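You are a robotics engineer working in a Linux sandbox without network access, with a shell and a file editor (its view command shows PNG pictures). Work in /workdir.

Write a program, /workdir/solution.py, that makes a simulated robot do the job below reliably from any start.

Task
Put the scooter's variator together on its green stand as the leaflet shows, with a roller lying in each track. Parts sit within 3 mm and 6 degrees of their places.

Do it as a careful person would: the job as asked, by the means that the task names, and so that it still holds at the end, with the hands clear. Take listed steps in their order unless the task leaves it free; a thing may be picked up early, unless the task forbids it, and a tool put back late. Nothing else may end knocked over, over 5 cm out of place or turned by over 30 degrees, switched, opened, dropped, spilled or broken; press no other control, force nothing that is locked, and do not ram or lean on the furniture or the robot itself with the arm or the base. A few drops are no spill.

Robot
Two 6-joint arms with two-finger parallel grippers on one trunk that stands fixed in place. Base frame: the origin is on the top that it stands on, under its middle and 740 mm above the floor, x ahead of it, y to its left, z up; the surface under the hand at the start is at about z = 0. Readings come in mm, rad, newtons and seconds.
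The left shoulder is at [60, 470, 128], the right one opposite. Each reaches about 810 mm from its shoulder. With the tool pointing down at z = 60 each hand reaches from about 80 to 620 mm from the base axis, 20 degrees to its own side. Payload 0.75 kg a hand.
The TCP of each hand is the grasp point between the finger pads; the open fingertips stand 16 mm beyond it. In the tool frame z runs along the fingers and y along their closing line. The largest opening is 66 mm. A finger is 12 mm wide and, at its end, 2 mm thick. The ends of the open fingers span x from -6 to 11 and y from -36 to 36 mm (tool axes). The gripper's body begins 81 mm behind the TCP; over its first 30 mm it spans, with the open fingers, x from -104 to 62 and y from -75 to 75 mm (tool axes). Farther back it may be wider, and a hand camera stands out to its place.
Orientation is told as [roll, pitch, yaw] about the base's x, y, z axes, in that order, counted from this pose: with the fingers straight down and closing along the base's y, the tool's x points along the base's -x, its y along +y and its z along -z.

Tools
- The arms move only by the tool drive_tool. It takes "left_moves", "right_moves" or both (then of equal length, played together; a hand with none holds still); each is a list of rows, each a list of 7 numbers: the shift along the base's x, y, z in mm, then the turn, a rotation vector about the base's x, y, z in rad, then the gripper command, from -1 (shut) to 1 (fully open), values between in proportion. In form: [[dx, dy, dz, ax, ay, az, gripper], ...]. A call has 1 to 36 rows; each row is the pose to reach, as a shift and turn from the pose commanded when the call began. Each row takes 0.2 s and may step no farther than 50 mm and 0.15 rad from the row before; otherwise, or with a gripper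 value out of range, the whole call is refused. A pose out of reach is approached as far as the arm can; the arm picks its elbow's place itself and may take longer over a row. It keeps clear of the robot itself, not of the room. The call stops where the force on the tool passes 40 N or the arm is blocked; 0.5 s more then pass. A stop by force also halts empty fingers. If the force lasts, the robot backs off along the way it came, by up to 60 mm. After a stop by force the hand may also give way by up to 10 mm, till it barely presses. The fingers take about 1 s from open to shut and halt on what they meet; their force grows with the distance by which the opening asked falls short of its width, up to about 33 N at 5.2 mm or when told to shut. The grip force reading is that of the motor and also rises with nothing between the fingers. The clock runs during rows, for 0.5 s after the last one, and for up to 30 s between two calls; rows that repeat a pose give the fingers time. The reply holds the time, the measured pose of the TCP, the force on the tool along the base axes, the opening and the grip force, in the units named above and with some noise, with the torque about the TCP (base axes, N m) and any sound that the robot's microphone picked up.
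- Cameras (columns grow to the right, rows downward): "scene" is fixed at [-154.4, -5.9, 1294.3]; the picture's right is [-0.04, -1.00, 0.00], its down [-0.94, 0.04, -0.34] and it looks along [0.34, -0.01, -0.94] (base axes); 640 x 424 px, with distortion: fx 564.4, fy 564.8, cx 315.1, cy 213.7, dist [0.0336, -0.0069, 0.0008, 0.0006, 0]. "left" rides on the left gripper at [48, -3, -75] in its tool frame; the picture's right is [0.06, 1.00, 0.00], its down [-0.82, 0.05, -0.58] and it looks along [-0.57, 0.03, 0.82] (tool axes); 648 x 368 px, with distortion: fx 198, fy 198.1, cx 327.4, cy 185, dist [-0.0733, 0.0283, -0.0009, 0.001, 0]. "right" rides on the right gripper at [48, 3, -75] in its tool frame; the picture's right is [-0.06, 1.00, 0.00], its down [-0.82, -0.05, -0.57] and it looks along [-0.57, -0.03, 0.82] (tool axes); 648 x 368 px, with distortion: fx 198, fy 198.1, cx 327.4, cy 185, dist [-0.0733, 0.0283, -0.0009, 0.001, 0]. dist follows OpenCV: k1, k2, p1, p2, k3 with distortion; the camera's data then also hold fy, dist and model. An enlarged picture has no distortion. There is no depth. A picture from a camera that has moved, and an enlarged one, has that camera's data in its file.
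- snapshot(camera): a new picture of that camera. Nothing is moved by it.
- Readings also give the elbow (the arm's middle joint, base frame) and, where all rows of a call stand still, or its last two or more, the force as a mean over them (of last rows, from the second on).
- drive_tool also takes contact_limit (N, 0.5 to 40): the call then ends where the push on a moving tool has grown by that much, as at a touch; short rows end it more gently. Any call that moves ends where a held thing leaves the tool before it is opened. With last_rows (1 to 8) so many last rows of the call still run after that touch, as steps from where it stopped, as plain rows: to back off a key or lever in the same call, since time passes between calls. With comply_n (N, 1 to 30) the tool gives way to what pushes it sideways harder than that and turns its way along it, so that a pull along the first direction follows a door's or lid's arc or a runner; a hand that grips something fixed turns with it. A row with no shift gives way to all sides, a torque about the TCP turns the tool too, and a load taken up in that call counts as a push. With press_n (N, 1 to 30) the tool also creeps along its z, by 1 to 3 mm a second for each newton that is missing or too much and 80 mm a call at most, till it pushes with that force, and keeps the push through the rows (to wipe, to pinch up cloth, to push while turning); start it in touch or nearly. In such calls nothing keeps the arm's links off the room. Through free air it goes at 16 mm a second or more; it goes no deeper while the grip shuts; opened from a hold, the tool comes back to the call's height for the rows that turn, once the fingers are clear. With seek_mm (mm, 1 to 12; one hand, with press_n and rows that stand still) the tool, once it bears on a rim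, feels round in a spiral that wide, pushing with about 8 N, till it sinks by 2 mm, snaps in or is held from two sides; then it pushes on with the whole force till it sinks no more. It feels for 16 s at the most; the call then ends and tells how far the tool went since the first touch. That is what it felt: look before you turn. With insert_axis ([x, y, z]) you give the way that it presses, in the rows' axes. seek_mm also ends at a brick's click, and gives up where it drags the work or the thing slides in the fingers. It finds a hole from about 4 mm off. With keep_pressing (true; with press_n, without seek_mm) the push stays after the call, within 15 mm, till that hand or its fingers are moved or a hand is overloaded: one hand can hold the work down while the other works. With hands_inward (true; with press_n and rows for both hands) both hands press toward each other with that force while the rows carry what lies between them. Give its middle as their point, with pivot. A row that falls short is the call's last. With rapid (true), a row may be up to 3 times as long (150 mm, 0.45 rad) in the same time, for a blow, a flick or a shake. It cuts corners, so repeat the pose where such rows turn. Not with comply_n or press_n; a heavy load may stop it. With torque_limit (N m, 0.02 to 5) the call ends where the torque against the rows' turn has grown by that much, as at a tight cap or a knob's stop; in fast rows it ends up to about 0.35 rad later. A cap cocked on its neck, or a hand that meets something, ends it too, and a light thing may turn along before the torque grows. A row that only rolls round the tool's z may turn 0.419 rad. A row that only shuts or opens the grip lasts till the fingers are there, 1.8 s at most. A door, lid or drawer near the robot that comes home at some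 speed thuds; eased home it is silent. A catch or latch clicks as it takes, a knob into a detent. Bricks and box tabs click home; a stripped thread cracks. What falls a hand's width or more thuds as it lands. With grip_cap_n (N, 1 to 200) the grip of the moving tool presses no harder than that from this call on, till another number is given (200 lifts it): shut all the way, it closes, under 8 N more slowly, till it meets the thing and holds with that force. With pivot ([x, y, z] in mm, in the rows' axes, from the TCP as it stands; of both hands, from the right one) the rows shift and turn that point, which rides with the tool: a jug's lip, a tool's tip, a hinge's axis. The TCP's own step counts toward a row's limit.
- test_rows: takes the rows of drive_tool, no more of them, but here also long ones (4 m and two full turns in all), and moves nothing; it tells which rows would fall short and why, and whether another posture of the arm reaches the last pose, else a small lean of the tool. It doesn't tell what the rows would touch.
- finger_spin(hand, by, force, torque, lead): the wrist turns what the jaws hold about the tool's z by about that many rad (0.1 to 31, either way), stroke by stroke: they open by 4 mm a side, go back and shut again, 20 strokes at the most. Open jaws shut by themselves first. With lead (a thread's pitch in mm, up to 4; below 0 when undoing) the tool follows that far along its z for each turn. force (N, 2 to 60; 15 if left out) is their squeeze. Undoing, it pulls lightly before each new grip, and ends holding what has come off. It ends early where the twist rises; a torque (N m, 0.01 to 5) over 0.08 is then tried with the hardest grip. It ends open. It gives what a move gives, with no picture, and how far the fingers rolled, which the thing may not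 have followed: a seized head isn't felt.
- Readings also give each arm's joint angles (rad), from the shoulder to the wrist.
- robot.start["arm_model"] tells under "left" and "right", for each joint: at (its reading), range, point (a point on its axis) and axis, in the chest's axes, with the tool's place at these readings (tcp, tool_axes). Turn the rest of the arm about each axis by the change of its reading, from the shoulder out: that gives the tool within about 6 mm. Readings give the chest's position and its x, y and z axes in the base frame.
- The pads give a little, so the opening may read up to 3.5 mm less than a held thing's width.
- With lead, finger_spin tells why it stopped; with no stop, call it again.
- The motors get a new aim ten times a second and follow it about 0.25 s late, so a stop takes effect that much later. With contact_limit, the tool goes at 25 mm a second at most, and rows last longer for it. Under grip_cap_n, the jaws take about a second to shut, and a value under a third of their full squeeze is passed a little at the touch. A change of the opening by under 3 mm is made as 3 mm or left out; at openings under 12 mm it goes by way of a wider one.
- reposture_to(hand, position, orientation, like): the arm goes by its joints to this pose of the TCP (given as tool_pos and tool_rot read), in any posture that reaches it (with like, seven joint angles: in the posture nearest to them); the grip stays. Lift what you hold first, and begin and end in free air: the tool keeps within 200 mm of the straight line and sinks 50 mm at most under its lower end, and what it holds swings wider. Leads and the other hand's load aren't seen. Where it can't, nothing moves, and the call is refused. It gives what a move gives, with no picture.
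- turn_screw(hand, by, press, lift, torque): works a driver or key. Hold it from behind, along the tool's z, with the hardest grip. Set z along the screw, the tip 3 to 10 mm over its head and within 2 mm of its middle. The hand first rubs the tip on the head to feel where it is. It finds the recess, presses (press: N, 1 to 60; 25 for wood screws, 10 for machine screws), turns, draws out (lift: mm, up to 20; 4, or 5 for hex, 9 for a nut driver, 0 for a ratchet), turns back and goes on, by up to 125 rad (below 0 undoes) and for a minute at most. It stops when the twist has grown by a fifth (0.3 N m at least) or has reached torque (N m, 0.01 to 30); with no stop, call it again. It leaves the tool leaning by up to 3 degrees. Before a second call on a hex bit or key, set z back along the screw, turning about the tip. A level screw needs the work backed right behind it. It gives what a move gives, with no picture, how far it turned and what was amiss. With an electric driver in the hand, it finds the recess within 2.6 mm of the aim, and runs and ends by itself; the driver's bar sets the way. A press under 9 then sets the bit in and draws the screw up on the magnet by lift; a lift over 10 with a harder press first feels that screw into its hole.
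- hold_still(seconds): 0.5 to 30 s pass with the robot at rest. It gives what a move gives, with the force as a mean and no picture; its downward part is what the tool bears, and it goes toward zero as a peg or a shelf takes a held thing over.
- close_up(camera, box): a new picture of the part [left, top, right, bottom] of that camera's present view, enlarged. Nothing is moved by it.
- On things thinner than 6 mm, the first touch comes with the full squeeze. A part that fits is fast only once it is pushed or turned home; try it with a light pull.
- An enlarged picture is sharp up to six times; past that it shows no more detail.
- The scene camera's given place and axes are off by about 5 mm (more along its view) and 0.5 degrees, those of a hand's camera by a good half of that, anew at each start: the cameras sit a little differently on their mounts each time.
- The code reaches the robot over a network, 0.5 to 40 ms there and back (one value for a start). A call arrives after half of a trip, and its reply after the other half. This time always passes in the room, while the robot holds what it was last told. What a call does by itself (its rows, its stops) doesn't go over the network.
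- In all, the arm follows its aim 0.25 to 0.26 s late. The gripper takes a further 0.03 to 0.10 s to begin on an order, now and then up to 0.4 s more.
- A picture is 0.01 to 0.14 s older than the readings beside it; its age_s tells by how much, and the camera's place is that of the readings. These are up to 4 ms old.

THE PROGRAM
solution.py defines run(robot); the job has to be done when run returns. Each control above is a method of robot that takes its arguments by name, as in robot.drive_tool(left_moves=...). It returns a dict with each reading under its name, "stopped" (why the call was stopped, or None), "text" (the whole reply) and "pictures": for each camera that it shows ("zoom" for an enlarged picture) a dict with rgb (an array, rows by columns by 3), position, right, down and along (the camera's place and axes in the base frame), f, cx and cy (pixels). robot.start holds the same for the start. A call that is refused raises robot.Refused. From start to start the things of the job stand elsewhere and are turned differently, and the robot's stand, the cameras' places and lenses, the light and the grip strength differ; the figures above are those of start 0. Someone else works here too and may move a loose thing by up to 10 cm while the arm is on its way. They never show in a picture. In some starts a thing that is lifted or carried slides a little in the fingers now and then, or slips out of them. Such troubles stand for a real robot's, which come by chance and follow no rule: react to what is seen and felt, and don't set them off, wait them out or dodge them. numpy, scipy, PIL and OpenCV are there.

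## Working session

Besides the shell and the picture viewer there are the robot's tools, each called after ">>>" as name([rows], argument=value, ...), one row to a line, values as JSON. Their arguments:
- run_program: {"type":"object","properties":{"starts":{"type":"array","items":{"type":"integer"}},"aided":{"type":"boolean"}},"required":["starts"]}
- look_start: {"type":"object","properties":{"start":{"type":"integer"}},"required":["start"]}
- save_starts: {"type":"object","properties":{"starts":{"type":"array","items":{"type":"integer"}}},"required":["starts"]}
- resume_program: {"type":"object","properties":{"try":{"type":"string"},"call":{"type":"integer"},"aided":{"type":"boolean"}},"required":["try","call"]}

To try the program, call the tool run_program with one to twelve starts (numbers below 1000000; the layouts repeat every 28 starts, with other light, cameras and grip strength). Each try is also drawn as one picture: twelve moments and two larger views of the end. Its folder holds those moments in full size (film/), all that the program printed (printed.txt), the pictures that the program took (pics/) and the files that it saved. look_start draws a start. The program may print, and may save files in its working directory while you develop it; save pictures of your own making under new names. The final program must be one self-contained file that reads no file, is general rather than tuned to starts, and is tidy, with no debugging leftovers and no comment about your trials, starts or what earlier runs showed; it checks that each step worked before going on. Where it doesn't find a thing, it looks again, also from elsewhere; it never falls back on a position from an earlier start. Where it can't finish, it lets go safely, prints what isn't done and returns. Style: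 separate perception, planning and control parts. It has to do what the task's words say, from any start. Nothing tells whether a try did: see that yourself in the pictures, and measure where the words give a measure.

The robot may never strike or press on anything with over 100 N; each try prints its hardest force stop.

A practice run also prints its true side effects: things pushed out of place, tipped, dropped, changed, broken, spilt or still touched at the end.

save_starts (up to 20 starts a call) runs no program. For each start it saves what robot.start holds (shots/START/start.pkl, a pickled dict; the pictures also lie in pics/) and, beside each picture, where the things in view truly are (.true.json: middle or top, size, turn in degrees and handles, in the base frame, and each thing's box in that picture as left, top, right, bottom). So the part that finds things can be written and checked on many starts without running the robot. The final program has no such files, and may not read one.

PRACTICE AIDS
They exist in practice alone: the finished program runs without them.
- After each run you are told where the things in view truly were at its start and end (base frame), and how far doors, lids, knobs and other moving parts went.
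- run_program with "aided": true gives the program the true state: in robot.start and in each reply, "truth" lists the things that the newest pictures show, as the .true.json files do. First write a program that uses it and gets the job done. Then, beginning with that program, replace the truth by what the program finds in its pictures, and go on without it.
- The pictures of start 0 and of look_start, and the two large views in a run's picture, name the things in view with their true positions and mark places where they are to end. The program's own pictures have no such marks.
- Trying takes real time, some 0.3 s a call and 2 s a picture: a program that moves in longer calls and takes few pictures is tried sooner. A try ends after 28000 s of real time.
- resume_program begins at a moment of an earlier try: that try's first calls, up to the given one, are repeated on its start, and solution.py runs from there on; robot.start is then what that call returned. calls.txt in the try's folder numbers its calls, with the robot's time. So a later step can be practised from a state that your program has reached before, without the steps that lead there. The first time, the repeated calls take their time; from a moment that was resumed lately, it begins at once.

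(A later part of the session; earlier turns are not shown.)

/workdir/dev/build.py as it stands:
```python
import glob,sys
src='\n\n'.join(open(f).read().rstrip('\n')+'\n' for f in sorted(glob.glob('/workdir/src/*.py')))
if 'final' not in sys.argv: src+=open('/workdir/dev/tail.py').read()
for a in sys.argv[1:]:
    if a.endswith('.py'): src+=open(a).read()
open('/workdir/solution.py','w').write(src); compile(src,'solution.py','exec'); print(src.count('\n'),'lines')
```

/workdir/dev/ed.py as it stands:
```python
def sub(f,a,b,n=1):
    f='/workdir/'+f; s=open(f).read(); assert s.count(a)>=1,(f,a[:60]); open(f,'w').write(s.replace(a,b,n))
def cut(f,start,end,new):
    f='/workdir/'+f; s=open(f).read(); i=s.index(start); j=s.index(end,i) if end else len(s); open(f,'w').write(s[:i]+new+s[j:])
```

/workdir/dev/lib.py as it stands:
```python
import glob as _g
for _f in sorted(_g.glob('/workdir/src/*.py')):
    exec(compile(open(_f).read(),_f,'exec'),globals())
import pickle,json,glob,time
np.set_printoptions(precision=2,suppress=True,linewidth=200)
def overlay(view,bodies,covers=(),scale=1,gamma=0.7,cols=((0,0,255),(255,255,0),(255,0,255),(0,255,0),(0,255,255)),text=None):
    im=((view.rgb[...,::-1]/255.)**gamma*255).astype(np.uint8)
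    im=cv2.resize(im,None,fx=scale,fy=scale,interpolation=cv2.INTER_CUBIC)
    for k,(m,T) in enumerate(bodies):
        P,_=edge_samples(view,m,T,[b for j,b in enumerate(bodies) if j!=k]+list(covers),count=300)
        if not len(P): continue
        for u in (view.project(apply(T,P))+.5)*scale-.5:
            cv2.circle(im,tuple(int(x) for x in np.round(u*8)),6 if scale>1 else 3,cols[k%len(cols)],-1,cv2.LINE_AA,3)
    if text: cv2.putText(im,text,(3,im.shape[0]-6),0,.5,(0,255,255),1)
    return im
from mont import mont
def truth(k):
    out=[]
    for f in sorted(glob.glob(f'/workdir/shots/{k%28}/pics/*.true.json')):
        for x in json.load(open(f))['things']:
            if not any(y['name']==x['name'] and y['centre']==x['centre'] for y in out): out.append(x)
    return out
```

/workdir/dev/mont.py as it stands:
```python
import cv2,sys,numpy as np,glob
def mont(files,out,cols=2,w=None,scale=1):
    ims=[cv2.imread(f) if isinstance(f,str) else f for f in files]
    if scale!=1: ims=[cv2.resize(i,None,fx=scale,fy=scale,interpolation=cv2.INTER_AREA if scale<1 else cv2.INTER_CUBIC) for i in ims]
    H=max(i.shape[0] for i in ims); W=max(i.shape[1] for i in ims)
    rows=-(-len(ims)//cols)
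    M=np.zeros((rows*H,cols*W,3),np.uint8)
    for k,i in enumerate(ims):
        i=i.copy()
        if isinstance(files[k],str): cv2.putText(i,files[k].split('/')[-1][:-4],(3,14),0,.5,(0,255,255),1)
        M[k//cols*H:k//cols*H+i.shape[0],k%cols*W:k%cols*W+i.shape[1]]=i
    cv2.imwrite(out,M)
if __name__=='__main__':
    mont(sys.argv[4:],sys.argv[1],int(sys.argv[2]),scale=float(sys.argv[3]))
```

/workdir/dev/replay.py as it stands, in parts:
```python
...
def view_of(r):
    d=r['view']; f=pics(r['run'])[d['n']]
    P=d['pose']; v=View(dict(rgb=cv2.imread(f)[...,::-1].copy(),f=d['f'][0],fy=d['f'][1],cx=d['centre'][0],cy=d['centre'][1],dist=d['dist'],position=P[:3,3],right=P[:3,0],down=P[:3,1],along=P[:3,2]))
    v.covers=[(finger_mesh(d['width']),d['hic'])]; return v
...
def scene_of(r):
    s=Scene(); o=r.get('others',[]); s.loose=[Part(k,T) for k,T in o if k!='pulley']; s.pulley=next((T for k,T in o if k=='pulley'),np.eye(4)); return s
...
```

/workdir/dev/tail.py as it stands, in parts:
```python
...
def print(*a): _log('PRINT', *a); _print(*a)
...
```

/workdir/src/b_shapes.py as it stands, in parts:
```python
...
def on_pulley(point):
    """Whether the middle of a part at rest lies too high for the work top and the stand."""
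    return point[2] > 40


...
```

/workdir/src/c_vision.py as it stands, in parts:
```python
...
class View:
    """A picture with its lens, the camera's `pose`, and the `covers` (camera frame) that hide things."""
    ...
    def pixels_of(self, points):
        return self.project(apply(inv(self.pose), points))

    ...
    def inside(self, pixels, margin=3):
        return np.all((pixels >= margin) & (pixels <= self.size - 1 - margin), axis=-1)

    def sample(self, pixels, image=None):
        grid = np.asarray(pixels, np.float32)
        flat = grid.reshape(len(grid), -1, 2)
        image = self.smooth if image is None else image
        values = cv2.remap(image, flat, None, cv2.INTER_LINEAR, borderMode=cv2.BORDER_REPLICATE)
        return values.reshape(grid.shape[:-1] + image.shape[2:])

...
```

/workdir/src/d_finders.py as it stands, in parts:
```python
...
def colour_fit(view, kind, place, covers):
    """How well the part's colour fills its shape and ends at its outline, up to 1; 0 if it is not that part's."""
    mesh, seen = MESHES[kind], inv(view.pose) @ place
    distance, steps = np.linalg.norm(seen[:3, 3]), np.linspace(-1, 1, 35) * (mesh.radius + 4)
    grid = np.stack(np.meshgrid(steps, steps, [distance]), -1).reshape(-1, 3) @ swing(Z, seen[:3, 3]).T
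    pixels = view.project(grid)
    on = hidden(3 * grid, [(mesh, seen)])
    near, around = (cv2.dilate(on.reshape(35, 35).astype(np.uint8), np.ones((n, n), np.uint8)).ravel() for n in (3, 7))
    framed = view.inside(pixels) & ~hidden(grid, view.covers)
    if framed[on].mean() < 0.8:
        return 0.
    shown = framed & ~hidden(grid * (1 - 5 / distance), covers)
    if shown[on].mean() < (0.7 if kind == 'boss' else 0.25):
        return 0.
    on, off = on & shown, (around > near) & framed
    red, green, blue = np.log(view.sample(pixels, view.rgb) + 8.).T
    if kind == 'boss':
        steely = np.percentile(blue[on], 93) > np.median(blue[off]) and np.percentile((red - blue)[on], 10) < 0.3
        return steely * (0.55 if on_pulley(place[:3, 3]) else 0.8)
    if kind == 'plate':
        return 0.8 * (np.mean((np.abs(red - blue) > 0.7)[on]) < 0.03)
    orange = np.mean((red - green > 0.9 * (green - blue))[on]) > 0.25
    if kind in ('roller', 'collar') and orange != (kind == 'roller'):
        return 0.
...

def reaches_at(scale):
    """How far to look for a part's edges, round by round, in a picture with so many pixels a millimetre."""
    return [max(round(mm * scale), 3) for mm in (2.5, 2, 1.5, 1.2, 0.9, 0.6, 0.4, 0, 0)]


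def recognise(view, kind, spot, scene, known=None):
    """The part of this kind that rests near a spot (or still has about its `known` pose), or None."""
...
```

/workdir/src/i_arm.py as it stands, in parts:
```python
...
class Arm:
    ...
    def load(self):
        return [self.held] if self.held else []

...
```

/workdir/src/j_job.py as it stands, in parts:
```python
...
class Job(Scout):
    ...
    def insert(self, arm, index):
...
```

>>> save_starts(starts=[1180,1181,1182,1183,1184,1185,1186,1187,1188,1189,1190,1191,1192,1193,1194,1195,1196,1197,1198,1199])

```text
shots/1180: start.pkl, pics/000_scene.true.json, pics/000_right.true.json, pics/000_left.true.json
shots/1181: start.pkl, pics/000_scene.true.json, pics/000_right.true.json, pics/000_left.true.json
shots/1182: start.pkl, pics/000_scene.true.json, pics/000_right.true.json, pics/000_left.true.json
shots/1183: start.pkl, pics/000_scene.true.json, pics/000_right.true.json, pics/000_left.true.json
shots/1184: start.pkl, pics/000_scene.true.json, pics/000_right.true.json, pics/000_left.true.json
shots/1185: start.pkl, pics/000_scene.true.json, pics/000_right.true.json, pics/000_left.true.json
shots/1186: start.pkl, pics/000_scene.true.json, pics/000_right.true.json, pics/000_left.true.json
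shots/1187: start.pkl, pics/000_scene.true.json, pics/000_right.true.json, pics/000_left.true.json
shots/1188: start.pkl, pics/000_scene.true.json, pics/000_right.true.json, pics/000_left.true.json
shots/1189: start.pkl, pics/000_scene.true.json, pics/000_right.true.json, pics/000_left.true.json
shots/1190: start.pkl, pics/000_scene.true.json, pics/000_right.true.json, pics/000_left.true.json
shots/1191: start.pkl, pics/000_scene.true.json, pics/000_right.true.json, pics/000_left.true.json
shots/1192: start.pkl, pics/000_scene.true.json, pics/000_right.true.json, pics/000_left.true.json
shots/1193: start.pkl, pics/000_scene.true.json, pics/000_right.true.json, pics/000_left.true.json
shots/1194: start.pkl, pics/000_scene.true.json, pics/000_right.true.json, pics/000_left.true.json
shots/1195: start.pkl, pics/000_scene.true.json, pics/000_right.true.json, pics/000_left.true.json
shots/1196: start.pkl, pics/000_scene.true.json, pics/000_right.true.json, pics/000_left.true.json
shots/1197: start.pkl, pics/000_scene.true.json, pics/000_right.true.json, pics/000_left.true.json
shots/1198: start.pkl, pics/000_scene.true.json, pics/000_right.true.json, pics/000_left.true.json
shots/1199: start.pkl, pics/000_scene.true.json, pics/000_right.true.json, pics/000_left.true.json
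```

```bash
cd /workdir/dev && cat > t_light.py <<'E'
import cv2,glob,numpy as np,pickle
from mont import mont
fs={}
for f in sorted(glob.glob('/workdir/runs/0[2-5]*/pics/000_scene.png')): fs[int(f.split('/')[-3].split('start')[1])]=f
for f in glob.glob('/workdir/shots/1???/pics/000_scene.png'): fs[int(f.split('/')[-3])]=f
S={}
for k,f in fs.items():
    d={}
    for cam in ('right','left','scene'):
        im=cv2.imread(f.replace('000_scene','000_'+cam)); c=im[40:260,120:530] if cam!='scene' else im[120:400,100:560]
        g=cv2.cvtColor(c,cv2.COLOR_BGR2GRAY).astype(np.float32)
        m=c.reshape(-1,3).mean(0)
        d[cam]=dict(clip=float((c.max(2)>=252).mean()),mean=float(np.median(g)),rb=float(np.log(m[2]/m[0])),gg=float(np.log(m[1]**2/m[0]/m[2])),noise=float(np.median(np.abs(g-cv2.blur(g,(3,3))))/np.sqrt(np.median(g))),sharp=float(np.percentile(np.abs(cv2.Laplacian(g,cv2.CV_32F)),99.5)/np.median(g)))
    S[k]=d
pickle.dump((S,fs),open('/tmp/light.pkl','wb'))
for cam in ('right','left'):
    for key,sg in (('clip',-1),('mean',1),('mean',-1),('rb',1),('rb',-1),('gg',1),('gg',-1),('noise',-1),('sharp',1)):
        o=sorted(S,key=lambda k:sg*S[k][cam][key])[:9]
        print(cam,key,sg,' '.join('%d:%.2f'%(k,S[k][cam][key]) for k in o))
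o=sorted(S,key=lambda k:-S[k]['scene']['clip'])[:24]; print([(k,round(S[k]['scene']['clip'],2)) for k in o])
ims=[]
for k in [k for k in sorted(S,key=lambda k:-S[k]['scene']['clip']-3*S[k]['right']['clip']) if k>=1000][:20]:
    im=cv2.imread(fs[k]); cv2.putText(im,str(k),(5,30),0,1,(0,0,255),2); ims.append(im)
mont(ims,'/tmp/a.png',5,scale=0.5)
E
python t_light.py
```

```text
right clip -1 242:0.07 1183:0.07 86:0.07 1054:0.06 1160:0.06 254:0.06 222:0.06 90:0.06 273:0.05
right mean 1 327:69.00 1186:74.00 130:77.00 1060:80.00 1066:86.00 1012:88.00 3:89.00 264:89.00 1195:89.00
right mean -1 1183:166.00 1160:164.00 1021:161.00 1108:155.00 242:154.00 323:153.00 273:151.00 222:148.00 1054:148.00
right rb 1 1035:-0.29 1112:-0.23 11:-0.22 1192:-0.14 1147:-0.12 1117:-0.10 1067:-0.09 273:-0.09 1146:-0.08
right rb -1 208:0.38 1048:0.37 318:0.36 1158:0.36 1188:0.36 1186:0.34 1104:0.34 290:0.31 264:0.29
right gg 1 1076:0.03 1048:0.06 1171:0.07 1104:0.07 12:0.08 252:0.08 208:0.08 1183:0.08 1197:0.08
right gg -1 1092:0.22 1035:0.22 152:0.21 1026:0.21 32:0.20 1163:0.20 1185:0.20 1050:0.20 1067:0.20
right noise -1 1066:0.17 1179:0.15 279:0.15 1112:0.15 233:0.15 3:0.15 134:0.15 270:0.15 1014:0.15
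right sharp 1 1089:0.25 223:0.25 1073:0.26 308:0.27 389:0.27 1042:0.27 305:0.27 1079:0.27 1127:0.28
left clip -1 146:0.04 330:0.03 211:0.03 1056:0.03 1054:0.03 8:0.03 1135:0.03 255:0.03 90:0.03
left mean 1 130:79.00 202:91.00 204:91.00 245:94.00 246:94.00 1060:94.00 1193:96.00 1150:96.00 277:97.00
left mean -1 242:181.00 1054:172.00 252:167.00 323:158.00 1145:156.00 211:155.00 1133:155.00 90:153.00 273:153.00
left rb 1 1037:0.01 1114:0.01 1162:0.01 276:0.02 1063:0.04 316:0.06 279:0.07 262:0.07 1039:0.07
left rb -1 1135:0.44 1188:0.41 20:0.39 309:0.38 207:0.38 389:0.38 1113:0.37 333:0.37 1018:0.37
left gg 1 1135:-0.01 1033:0.00 1162:0.01 277:0.01 1132:0.01 1044:0.02 9:0.02 252:0.03 309:0.03
left gg -1 1092:0.19 243:0.19 27:0.18 1159:0.18 1150:0.17 4:0.17 1050:0.17 1007:0.16 1051:0.16
left noise -1 1178:0.14 1087:0.14 26:0.14 1090:0.14 1039:0.14 1180:0.14 1086:0.14 1143:0.14 1011:0.14
left sharp 1 1052:0.19 11:0.20 326:0.21 284:0.21 1131:0.21 1094:0.22 1055:0.22 1054:0.23 16:0.23
[(160, 0.45), (27, 0.22), (1005, 0.13), (86, 0.13), (1134, 0.08), (20, 0.06), (222, 0.06), (1128, 0.06), (285, 0.04), (249, 0.03), (1099, 0.03), (130, 0.03), (326, 0.03), (1059, 0.02), (252, 0.02), (1076, 0.02), (333, 0.02), (244, 0.02), (296, 0.01), (1032, 0.01), (1157, 0.01), (1193, 0.01), (1198, 0.01), (105, 0.01)]
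```

View /tmp/a.png

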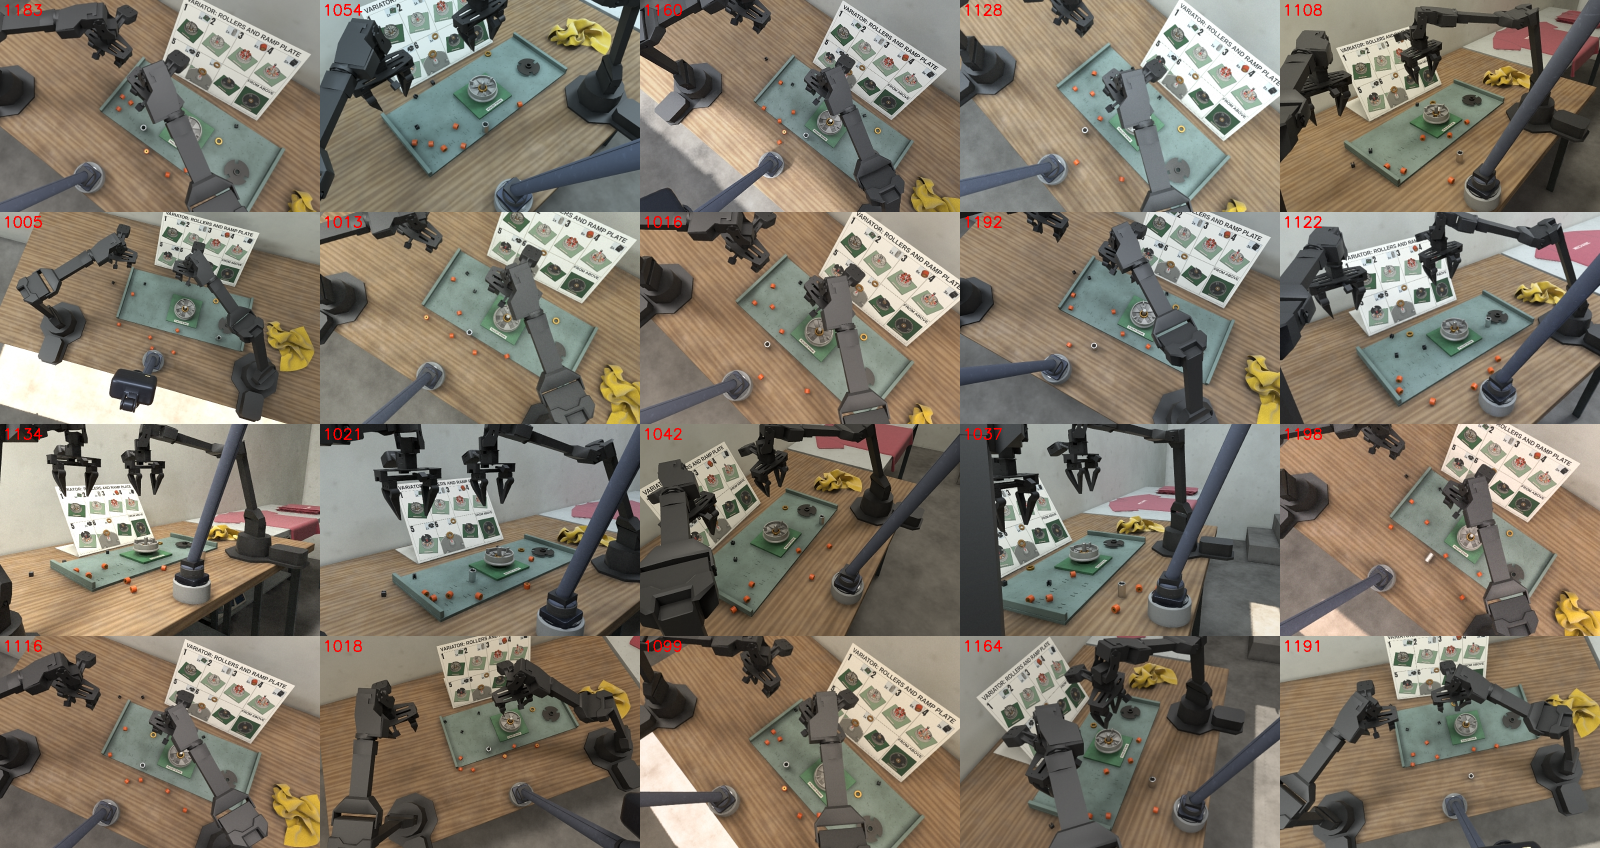

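```bash
cd /workdir/dev && cat > t_sun.py <<'E'
from lib import *
S,fs=pickle.load(open('/tmp/light.pkl','rb'))
xs,ys=np.meshgrid(np.arange(40,480,6.),np.arange(-350,350,6.)); G=np.stack([xs,ys,0*xs],-1).reshape(-1,3)
out=[]
for k,f in fs.items():
    j=json.load(open(f.replace('.png','.json'))); im=cv2.imread(f)
    try: v=View(dict(j,rgb=im[...,::-1].copy()))
    except Exception as e: print(k,e,list(j)); break
    u=v.pixels_of(G); ok=v.inside(u); c=v.sample(u[:,None],v.rgb)[:,0][ok].astype(float)
    wood=(c[:,0]>c[:,2]*1.15)&(c[:,0]>c[:,1]*1.03)|(c.min(1)>235); g=c[wood].mean(1)
    board=(c[:,1]>c[:,0]*1.02)&(c[:,1]>50); b=c[board].mean(1)
    out.append((max(np.percentile(g,92)/np.percentile(g,35),np.percentile(b,95)/np.percentile(b,45) if len(b)>300 else 0),k))
out.sort(reverse=True); print([(round(a,2),k) for a,k in out[:30]])
ims=[]
for a,k in out[:15]:
    im=cv2.imread(fs[k]); cv2.putText(im,str(k),(5,30),0,1,(0,0,255),2); ims.append(im)
mont(ims,'/tmp/a.png',5,scale=0.5)
E
python t_sun.py
```

```text
[(np.float64(2.67), 27), (np.float64(2.54), 130), (np.float64(1.86), 1066), (np.float64(1.48), 320), (np.float64(1.46), 282), (np.float64(1.44), 1129), (np.float64(1.43), 310), (np.float64(1.43), 1175), (np.float64(1.42), 1160), (np.float64(1.41), 251), (np.float64(1.41), 244), (np.float64(1.41), 301), (np.float64(1.41), 277), (np.float64(1.37), 205), (np.float64(1.37), 1126), (np.float64(1.37), 1036), (np.float64(1.37), 265), (np.float64(1.36), 207), (np.float64(1.36), 221), (np.float64(1.35), 307), (np.float64(1.35), 1178), (np.float64(1.35), 327), (np.float64(1.34), 254), (np.float64(1.34), 1032), (np.float64(1.34), 1091), (np.float64(1.34), 1020), (np.float64(1.33), 1078), (np.float64(1.33), 1163), (np.float64(1.33), 267), (np.float64(1.33), 1059)]
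```

View /tmp/a.png

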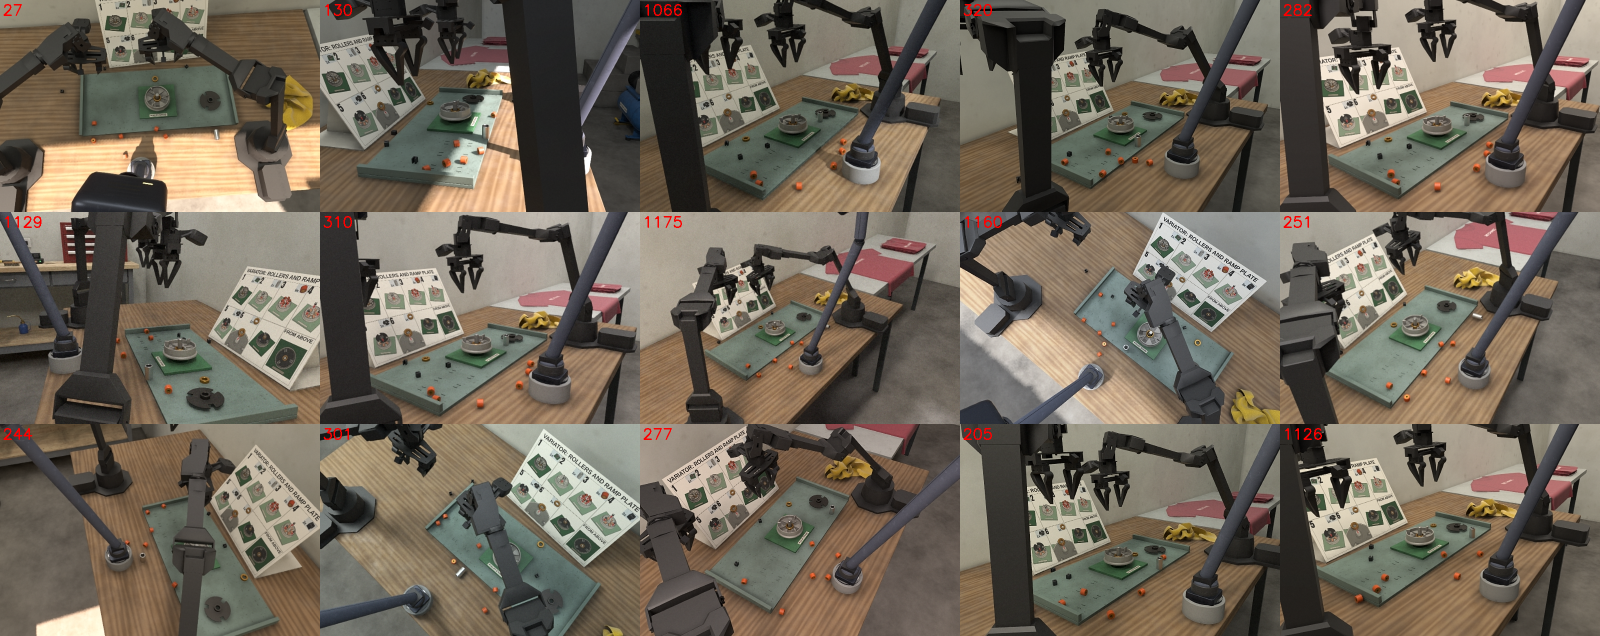

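```bash
cd /workdir && cp -r src /tmp/src_before_glare && python - <<'E'
import sys; sys.path.insert(0,'/workdir/dev')
from ed import *
s=open('src/d_finders.py').read()
a=s.index("    on, off = on & shown, (around > near) & framed\n"); b=s.index("def reaches_at")
s=s[:a]+'''    on, off, colours = on & shown, (around > near) & framed, view.sample(pixels, view.rgb)
    washed_out = kind not in ('slide', 'plate') and np.mean(colours[on | off].max(1) > 250) > 0.3
    return max(rate_colours(kind, colours, on, off, on_pulley(place[:3, 3])), 0.6 * washed_out)


def rate_colours(kind, colours, on, off, in_pulley):
    """How well the colours `on` a shape, against those `off` it, suit this kind of part."""
    red, green, blue = np.log(colours + 8.).T
    if kind == 'boss':
        steely = np.percentile(blue[on], 93) > np.median(blue[off]) and np.percentile((red - blue)[on], 10) < 0.3
        return steely * (0.55 if in_pulley else 0.8)
    if kind == 'plate':
        return 0.8 * (np.mean((np.abs(red - blue) > 0.7)[on]) < 0.03)
    orange = np.mean((red - green > 0.9 * (green - blue))[on]) > 0.25
    if kind in ('roller', 'collar') and orange != (kind == 'roller'):
        return 0.
    value, least = red - blue, 0.17
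    if kind == 'slide':
        value, least = (-(red + green) / 2, 0.4) if in_pulley else (0.5 * red + 2.5 * blue - 4 * green, 0.2)
    inner, outer = np.median(value[on]), np.median(value[off])
    level = (inner + outer) / 2
    return float(np.mean(value[on] > level) - np.mean(value[off] > level)) if inner - outer > least else 0.


'''+s[b:]
open('src/d_finders.py','w').write(s)
sub('src/d_finders.py','''"""How well the part's colour fills its shape and ends at its outline, up to 1; 0 if it is not that part's."""''',
'''"""How well the part's colour fills its shape and ends at its outline, up to 1; middling where glare hides it."""''')
E
cat > dev/t_over.py <<'E'
from replay import *
import lib,random
from multiprocessing import Pool
cv2.setNumThreads(1)
rows=pickle.load(open('/tmp/glare.pkl','rb'))
last={}
_ip,_rc=lib.is_part,lib.rate_colours
def ip(c,f): last['c'],last['f']=c,f; return _ip(c,f)
lib.is_part=ip
def one(a):
    (run,i,n,op,kind,known,exp,got,clip,white),gain=a
    r=load(run)[i]; v=view_of(r)
    if gain!=1:
        g=gain*170/np.median(v.rgb.max(2)) if gain>0 else 1
        P=v.pose; cov=v.covers
        v=View(dict(rgb=np.clip(v.rgb*g,0,255).astype(np.uint8),f=v.f[0],fy=v.f[1],cx=v.centre[0],cy=v.centre[1],dist=v.dist,position=P[:3,3],right=P[:3,0],down=P[:3,1],along=P[:3,2])); v.covers=cov
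    p=recognise(v,kind,r['spot'],scene_of(r),r['known']); f=last['f']
    same=p is not None and r['out'] is not None and np.linalg.norm((p.pose-r['out'])[:3,3])<5
    return (run,i,n,kind,known,exp,got,gain,p is not None,same,f.score if f else 0,last['c'])
if __name__=='__main__':
    random.seed(1)
    if sys.argv[1]=='real': jobs=[(r,1) for r in rows if r[3]=='rec' and r[8]>.2]
    else:
        rec=[r for r in rows if r[3]=='rec' and r[0]>='036']; jobs=[]
        for kind in ('roller','collar','boss','slide','plate'):
            for sel in (lambda r:r[5] and r[7],lambda r:not r[5] and r[6] and r[7],lambda r:not r[5] and not r[6] and not r[7]):
                x=[r for r in rec if r[4]==kind and sel(r)]
                jobs+=[(r,float(sys.argv[1])) for r in random.sample(x,min(int(sys.argv[2]),len(x)))]
    with Pool(2) as p: out=p.map(one,jobs,4)
    pickle.dump(out,open('/tmp/over.pkl','wb'))
    if sys.argv[1]=='real':
        for o in out: print(o[0],o[2],o[3],'H' if o[4] else '-','exp',int(o[5]),'was',int(o[6]),'now',int(o[8]),'%.2f %.2f'%o[10:])
    else:
        for kind in ('roller','collar','boss','slide','plate'):
            for name,sel in (('hover',lambda o:o[4]),('true',lambda o:not o[4] and o[5]),('false',lambda o:not o[5])):
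                x=[o for o in out if o[3]==kind and sel(o)]
                print(kind,name,len(x),'found',sum(o[8] for o in x),'same',sum(o[9] for o in x),'misses',' '.join('%.2f/%.2f'%o[10:] for o in x if o[8]==(name=='false')))
E
cd dev && export OMP_NUM_THREADS=1 OPENBLAS_NUM_THREADS=1 && time python t_over.py real
```

```text
021_start90 39 slide - exp 0 was 0 now 0 0.48 0.52
022_start130 110 roller H exp 1 was 1 now 1 0.89 0.60
022_start130 133 roller H exp 1 was 1 now 1 0.73 0.92
022_start130 522 slide - exp 0 was 0 now 0 0.38 0.00
022_start130 789 slide - exp 0 was 0 now 0 0.46 0.00
024_start1 41 slide - exp 0 was 0 now 0 0.47 0.00
025_start1 43 slide - exp 0 was 0 now 0 0.48 0.00
025_start1 44 slide - exp 0 was 0 now 0 0.45 0.00
036_start252 33 boss - exp 0 was 0 now 0 0.33 0.00
036_start255 52 slide - exp 0 was 0 now 0 0.42 0.00
040_start262 77 roller H exp 1 was 1 now 1 0.63 0.79
044_start290 128 roller H exp 1 was 1 now 1 0.66 0.65
048_start323 32 slide - exp 0 was 0 now 0 0.31 0.00
049_start1 44 slide - exp 0 was 0 now 0 0.48 0.00
049_start1 434 plate - exp 0 was 0 now 0 0.27 0.00
049_start11 98 boss - exp 0 was 0 now 0 0.40 0.00
049_start8 22 plate - exp 0 was 0 now 0 0.38 0.00
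050_start13 89 boss - exp 0 was 0 now 0 0.43 0.00
051_start21 311 roller H exp 1 was 1 now 1 0.67 0.67
051_start27 20 plate - exp 0 was 0 now 0 0.17 0.00
051_start27 20 boss - exp 0 was 0 now 0 0.28 0.00
051_start27 23 roller - exp 1 was 1 now 1 0.64 0.97
051_start27 24 roller - exp 1 was 1 now 1 0.63 0.64
051_start27 33 slide - exp 0 was 0 now 0 0.47 0.00
051_start27 33 boss - exp 0 was 0 now 0 0.22 0.00
051_start27 36 boss - exp 0 was 0 now 0 0.11 0.00
051_start27 37 boss - exp 0 was 0 now 0 0.17 0.00
051_start27 38 boss - exp 0 was 0 now 0 0.32 0.00
051_start27 39 boss - exp 0 was 0 now 0 0.24 0.00
051_start27 49 boss - exp 0 was 0 now 0 0.16 0.00
051_start27 50 boss - exp 0 was 0 now 0 0.25 0.00
051_start27 51 boss - exp 0 was 0 now 0 0.11 0.00
051_start27 56 boss - exp 0 was 0 now 0 0.34 0.00
051_start27 75 slide - exp 0 was 0 now 0 0.46 0.00
051_start27 88 boss H exp 1 was 1 now 1 0.84 0.55
051_start27 137 boss - exp 0 was 0 now 0 0.37 0.00
051_start27 142 boss - exp 0 was 0 now 0 0.17 0.00
051_start27 145 boss - exp 0 was 0 now 0 0.36 0.00
051_start27 192 boss - exp 0 was 0 now 0 0.31 0.00
051_start27 199 boss - exp 0 was 0 now 0 0.33 0.00
051_start27 237 boss - exp 0 was 0 now 0 0.21 0.00
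051_start27 255 boss - exp 0 was 0 now 0 0.36 0.00
051_start27 262 boss - exp 0 was 0 now 0 0.32 0.00
051_start27 266 boss - exp 0 was 0 now 0 0.32 0.00
051_start27 312 boss - exp 0 was 0 now 0 0.37 0.00
051_start27 406 roller H exp 1 was 0 now 1 0.88 0.60
051_start27 446 roller - exp 1 was 0 now 0 0.62 0.63
051_start27 459 roller - exp 1 was 1 now 1 0.72 0.60
051_start27 485 roller H exp 1 was 0 now 1 0.89 0.60
051_start27 522 roller - exp 1 was 0 now 0 0.62 0.63
051_start27 536 roller - exp 1 was 1 now 1 0.74 0.60
051_start27 597 roller H exp 1 was 0 now 1 0.89 0.60
051_start27 605 roller - exp 1 was 0 now 1 0.66 0.60
051_start27 630 roller - exp 1 was 0 now 0 0.61 0.63
051_start27 645 roller - exp 1 was 1 now 1 0.72 0.60
051_start27 694 roller - exp 1 was 1 now 1 0.72 0.60
051_start27 712 roller - exp 1 was 0 now 0 0.57 0.67
051_start27 738 roller - exp 0 was 0 now 0 0.51 0.60
051_start27 747 plate - exp 0 was 0 now 0 0.19 0.00
051_start27 751 slide - exp 0 was 0 now 0 0.40 0.00
051_start27 809 roller - exp 1 was 0 now 0 0.60 0.68
051_start27 821 roller - exp 0 was 0 now 0 0.56 0.21
051_start27 835 roller - exp 0 was 0 now 0 0.52 0.60
051_start27 858 roller - exp 1 was 1 now 1 0.75 0.60
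051_start27 901 roller - exp 0 was 0 now 0 0.54 0.60
051_start27 910 roller - exp 1 was 0 now 1 0.71 0.60
051_start27 934 roller - exp 1 was 0 now 0 0.60 0.64
051_start27 949 roller - exp 1 was 1 now 1 0.71 0.60
051_start27 953 roller H exp 1 was 0 now 1 0.89 0.60
051_start27 984 roller - exp 1 was 0 now 0 0.62 0.65
051_start27 999 roller - exp 1 was 1 now 1 0.70 0.60
051_start27 1003 roller H exp 1 was 0 now 1 0.85 0.60
051_start27 1010 roller - exp 1 was 0 now 0 0.61 0.60
051_start27 1035 roller - exp 1 was 0 now 0 0.59 0.64
051_start27 1054 roller H exp 1 was 0 now 1 0.89 0.60
051_start27 1115 roller - exp 1 was 0 now 0 0.59 0.67
051_start27 1128 roller - exp 0 was 0 now 0 0.47 0.00
051_start27 1151 plate - exp 0 was 0 now 0 0.16 0.00
051_start27 1155 slide - exp 0 was 0 now 0 0.45 0.00
051_start27 1212 roller - exp 1 was 1 now 1 0.68 0.66
051_start27 1225 roller - exp 0 was 0 now 0 0.40 0.00
051_start27 1278 roller - exp 1 was 0 now 0 0.60 0.67
051_start27 1372 plate - exp 0 was 0 now 0 0.16 0.00
051_start27 1376 slide - exp 0 was 0 now 0 0.44 0.00
051_start27 1432 roller - exp 1 was 1 now 1 0.64 0.66
051_start27 1444 roller - exp 0 was 0 now 0 0.62 0.00
051_start27 1458 roller - exp 0 was 0 now 0 0.52 0.60
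051_start27 1498 roller - exp 1 was 1 now 1 0.68 0.66
051_start27 1510 roller - exp 0 was 0 now 0 0.38 0.00
051_start27 1524 roller - exp 0 was 0 now 0 0.49 0.60
051_start27 1553 roller - exp 1 was 1 now 1 0.64 0.63
051_start27 1556 roller H exp 1 was 0 now 1 0.90 0.60
051_start8 22 plate - exp 0 was 0 now 0 0.36 0.00
real	0m14.877s
user	0m27.220s
sys	0m0.731s
```

```bash
cd /workdir/dev && export OMP_NUM_THREADS=1 OPENBLAS_NUM_THREADS=1 && time timeout 570 python t_over.py 1.7 24
```

```text
roller hover 24 found 23 same 23 misses 0.63/0.60
roller true 24 found 18 same 16 misses 0.64/0.60 0.63/0.60 0.63/0.60 0.63/0.60 0.49/0.60 0.65/0.60
roller false 24 found 0 same 0 misses 
collar hover 24 found 24 same 24 misses 
collar true 24 found 24 same 24 misses 
collar false 24 found 1 same 0 misses 0.53/0.90
boss hover 24 found 14 same 12 misses 0.35/0.55 0.53/0.80 0.51/0.80 0.38/0.55 0.59/0.60 0.60/0.60 0.65/0.60 0.53/0.80 0.51/0.60 0.52/0.60
boss true 24 found 16 same 16 misses 0.54/0.80 0.47/0.60 0.49/0.80 0.52/0.80 0.55/0.80 0.59/0.60 0.61/0.60 0.32/0.00
boss false 24 found 0 same 0 misses 
slide hover 24 found 24 same 24 misses 
slide true 24 found 24 same 24 misses 
slide false 24 found 0 same 0 misses 
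plate hover 24 found 24 same 24 misses 
plate true 24 found 24 same 24 misses 
plate false 24 found 0 same 0 misses 
real	1m16.722s
user	2m26.231s
sys	0m2.403s
```

```bash
cd /workdir && sed -i 's/0.6 \* washed_out/0.7 * washed_out/' src/d_finders.py && cd dev && export OMP_NUM_THREADS=1 OPENBLAS_NUM_THREADS=1 && timeout 400 python t_over.py 1.7 40; cd .. && python dev/build.py
```

```text
roller hover 40 found 40 same 40 misses 
roller true 40 found 36 same 28 misses 0.49/0.70 0.53/0.70 0.60/0.70 0.57/0.70
roller false 40 found 1 same 0 misses 0.66/0.70
collar hover 40 found 40 same 40 misses 
collar true 40 found 40 same 40 misses 
collar false 38 found 2 same 0 misses 0.51/0.92 0.53/0.90
boss hover 40 found 28 same 28 misses 0.38/0.55 0.33/0.55 0.48/0.70 0.56/0.70 0.47/0.70 0.60/0.70 0.57/0.70 0.54/0.70 0.36/0.55 0.45/0.55 0.53/0.70 0.51/0.70
boss true 40 found 25 same 25 misses 0.47/0.80 0.54/0.80 0.30/0.00 0.53/0.80 0.59/0.70 0.53/0.70 0.43/0.00 0.51/0.70 0.52/0.80 0.49/0.80 0.42/0.00 0.54/0.80 0.55/0.80 0.54/0.80 0.52/0.80
boss false 40 found 0 same 0 misses 
slide hover 40 found 40 same 40 misses 
slide true 40 found 40 same 40 misses 
slide false 40 found 0 same 0 misses 
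plate hover 40 found 40 same 40 misses 
plate true 40 found 40 same 40 misses 
plate false 40 found 0 same 0 misses 
2154 lines
```

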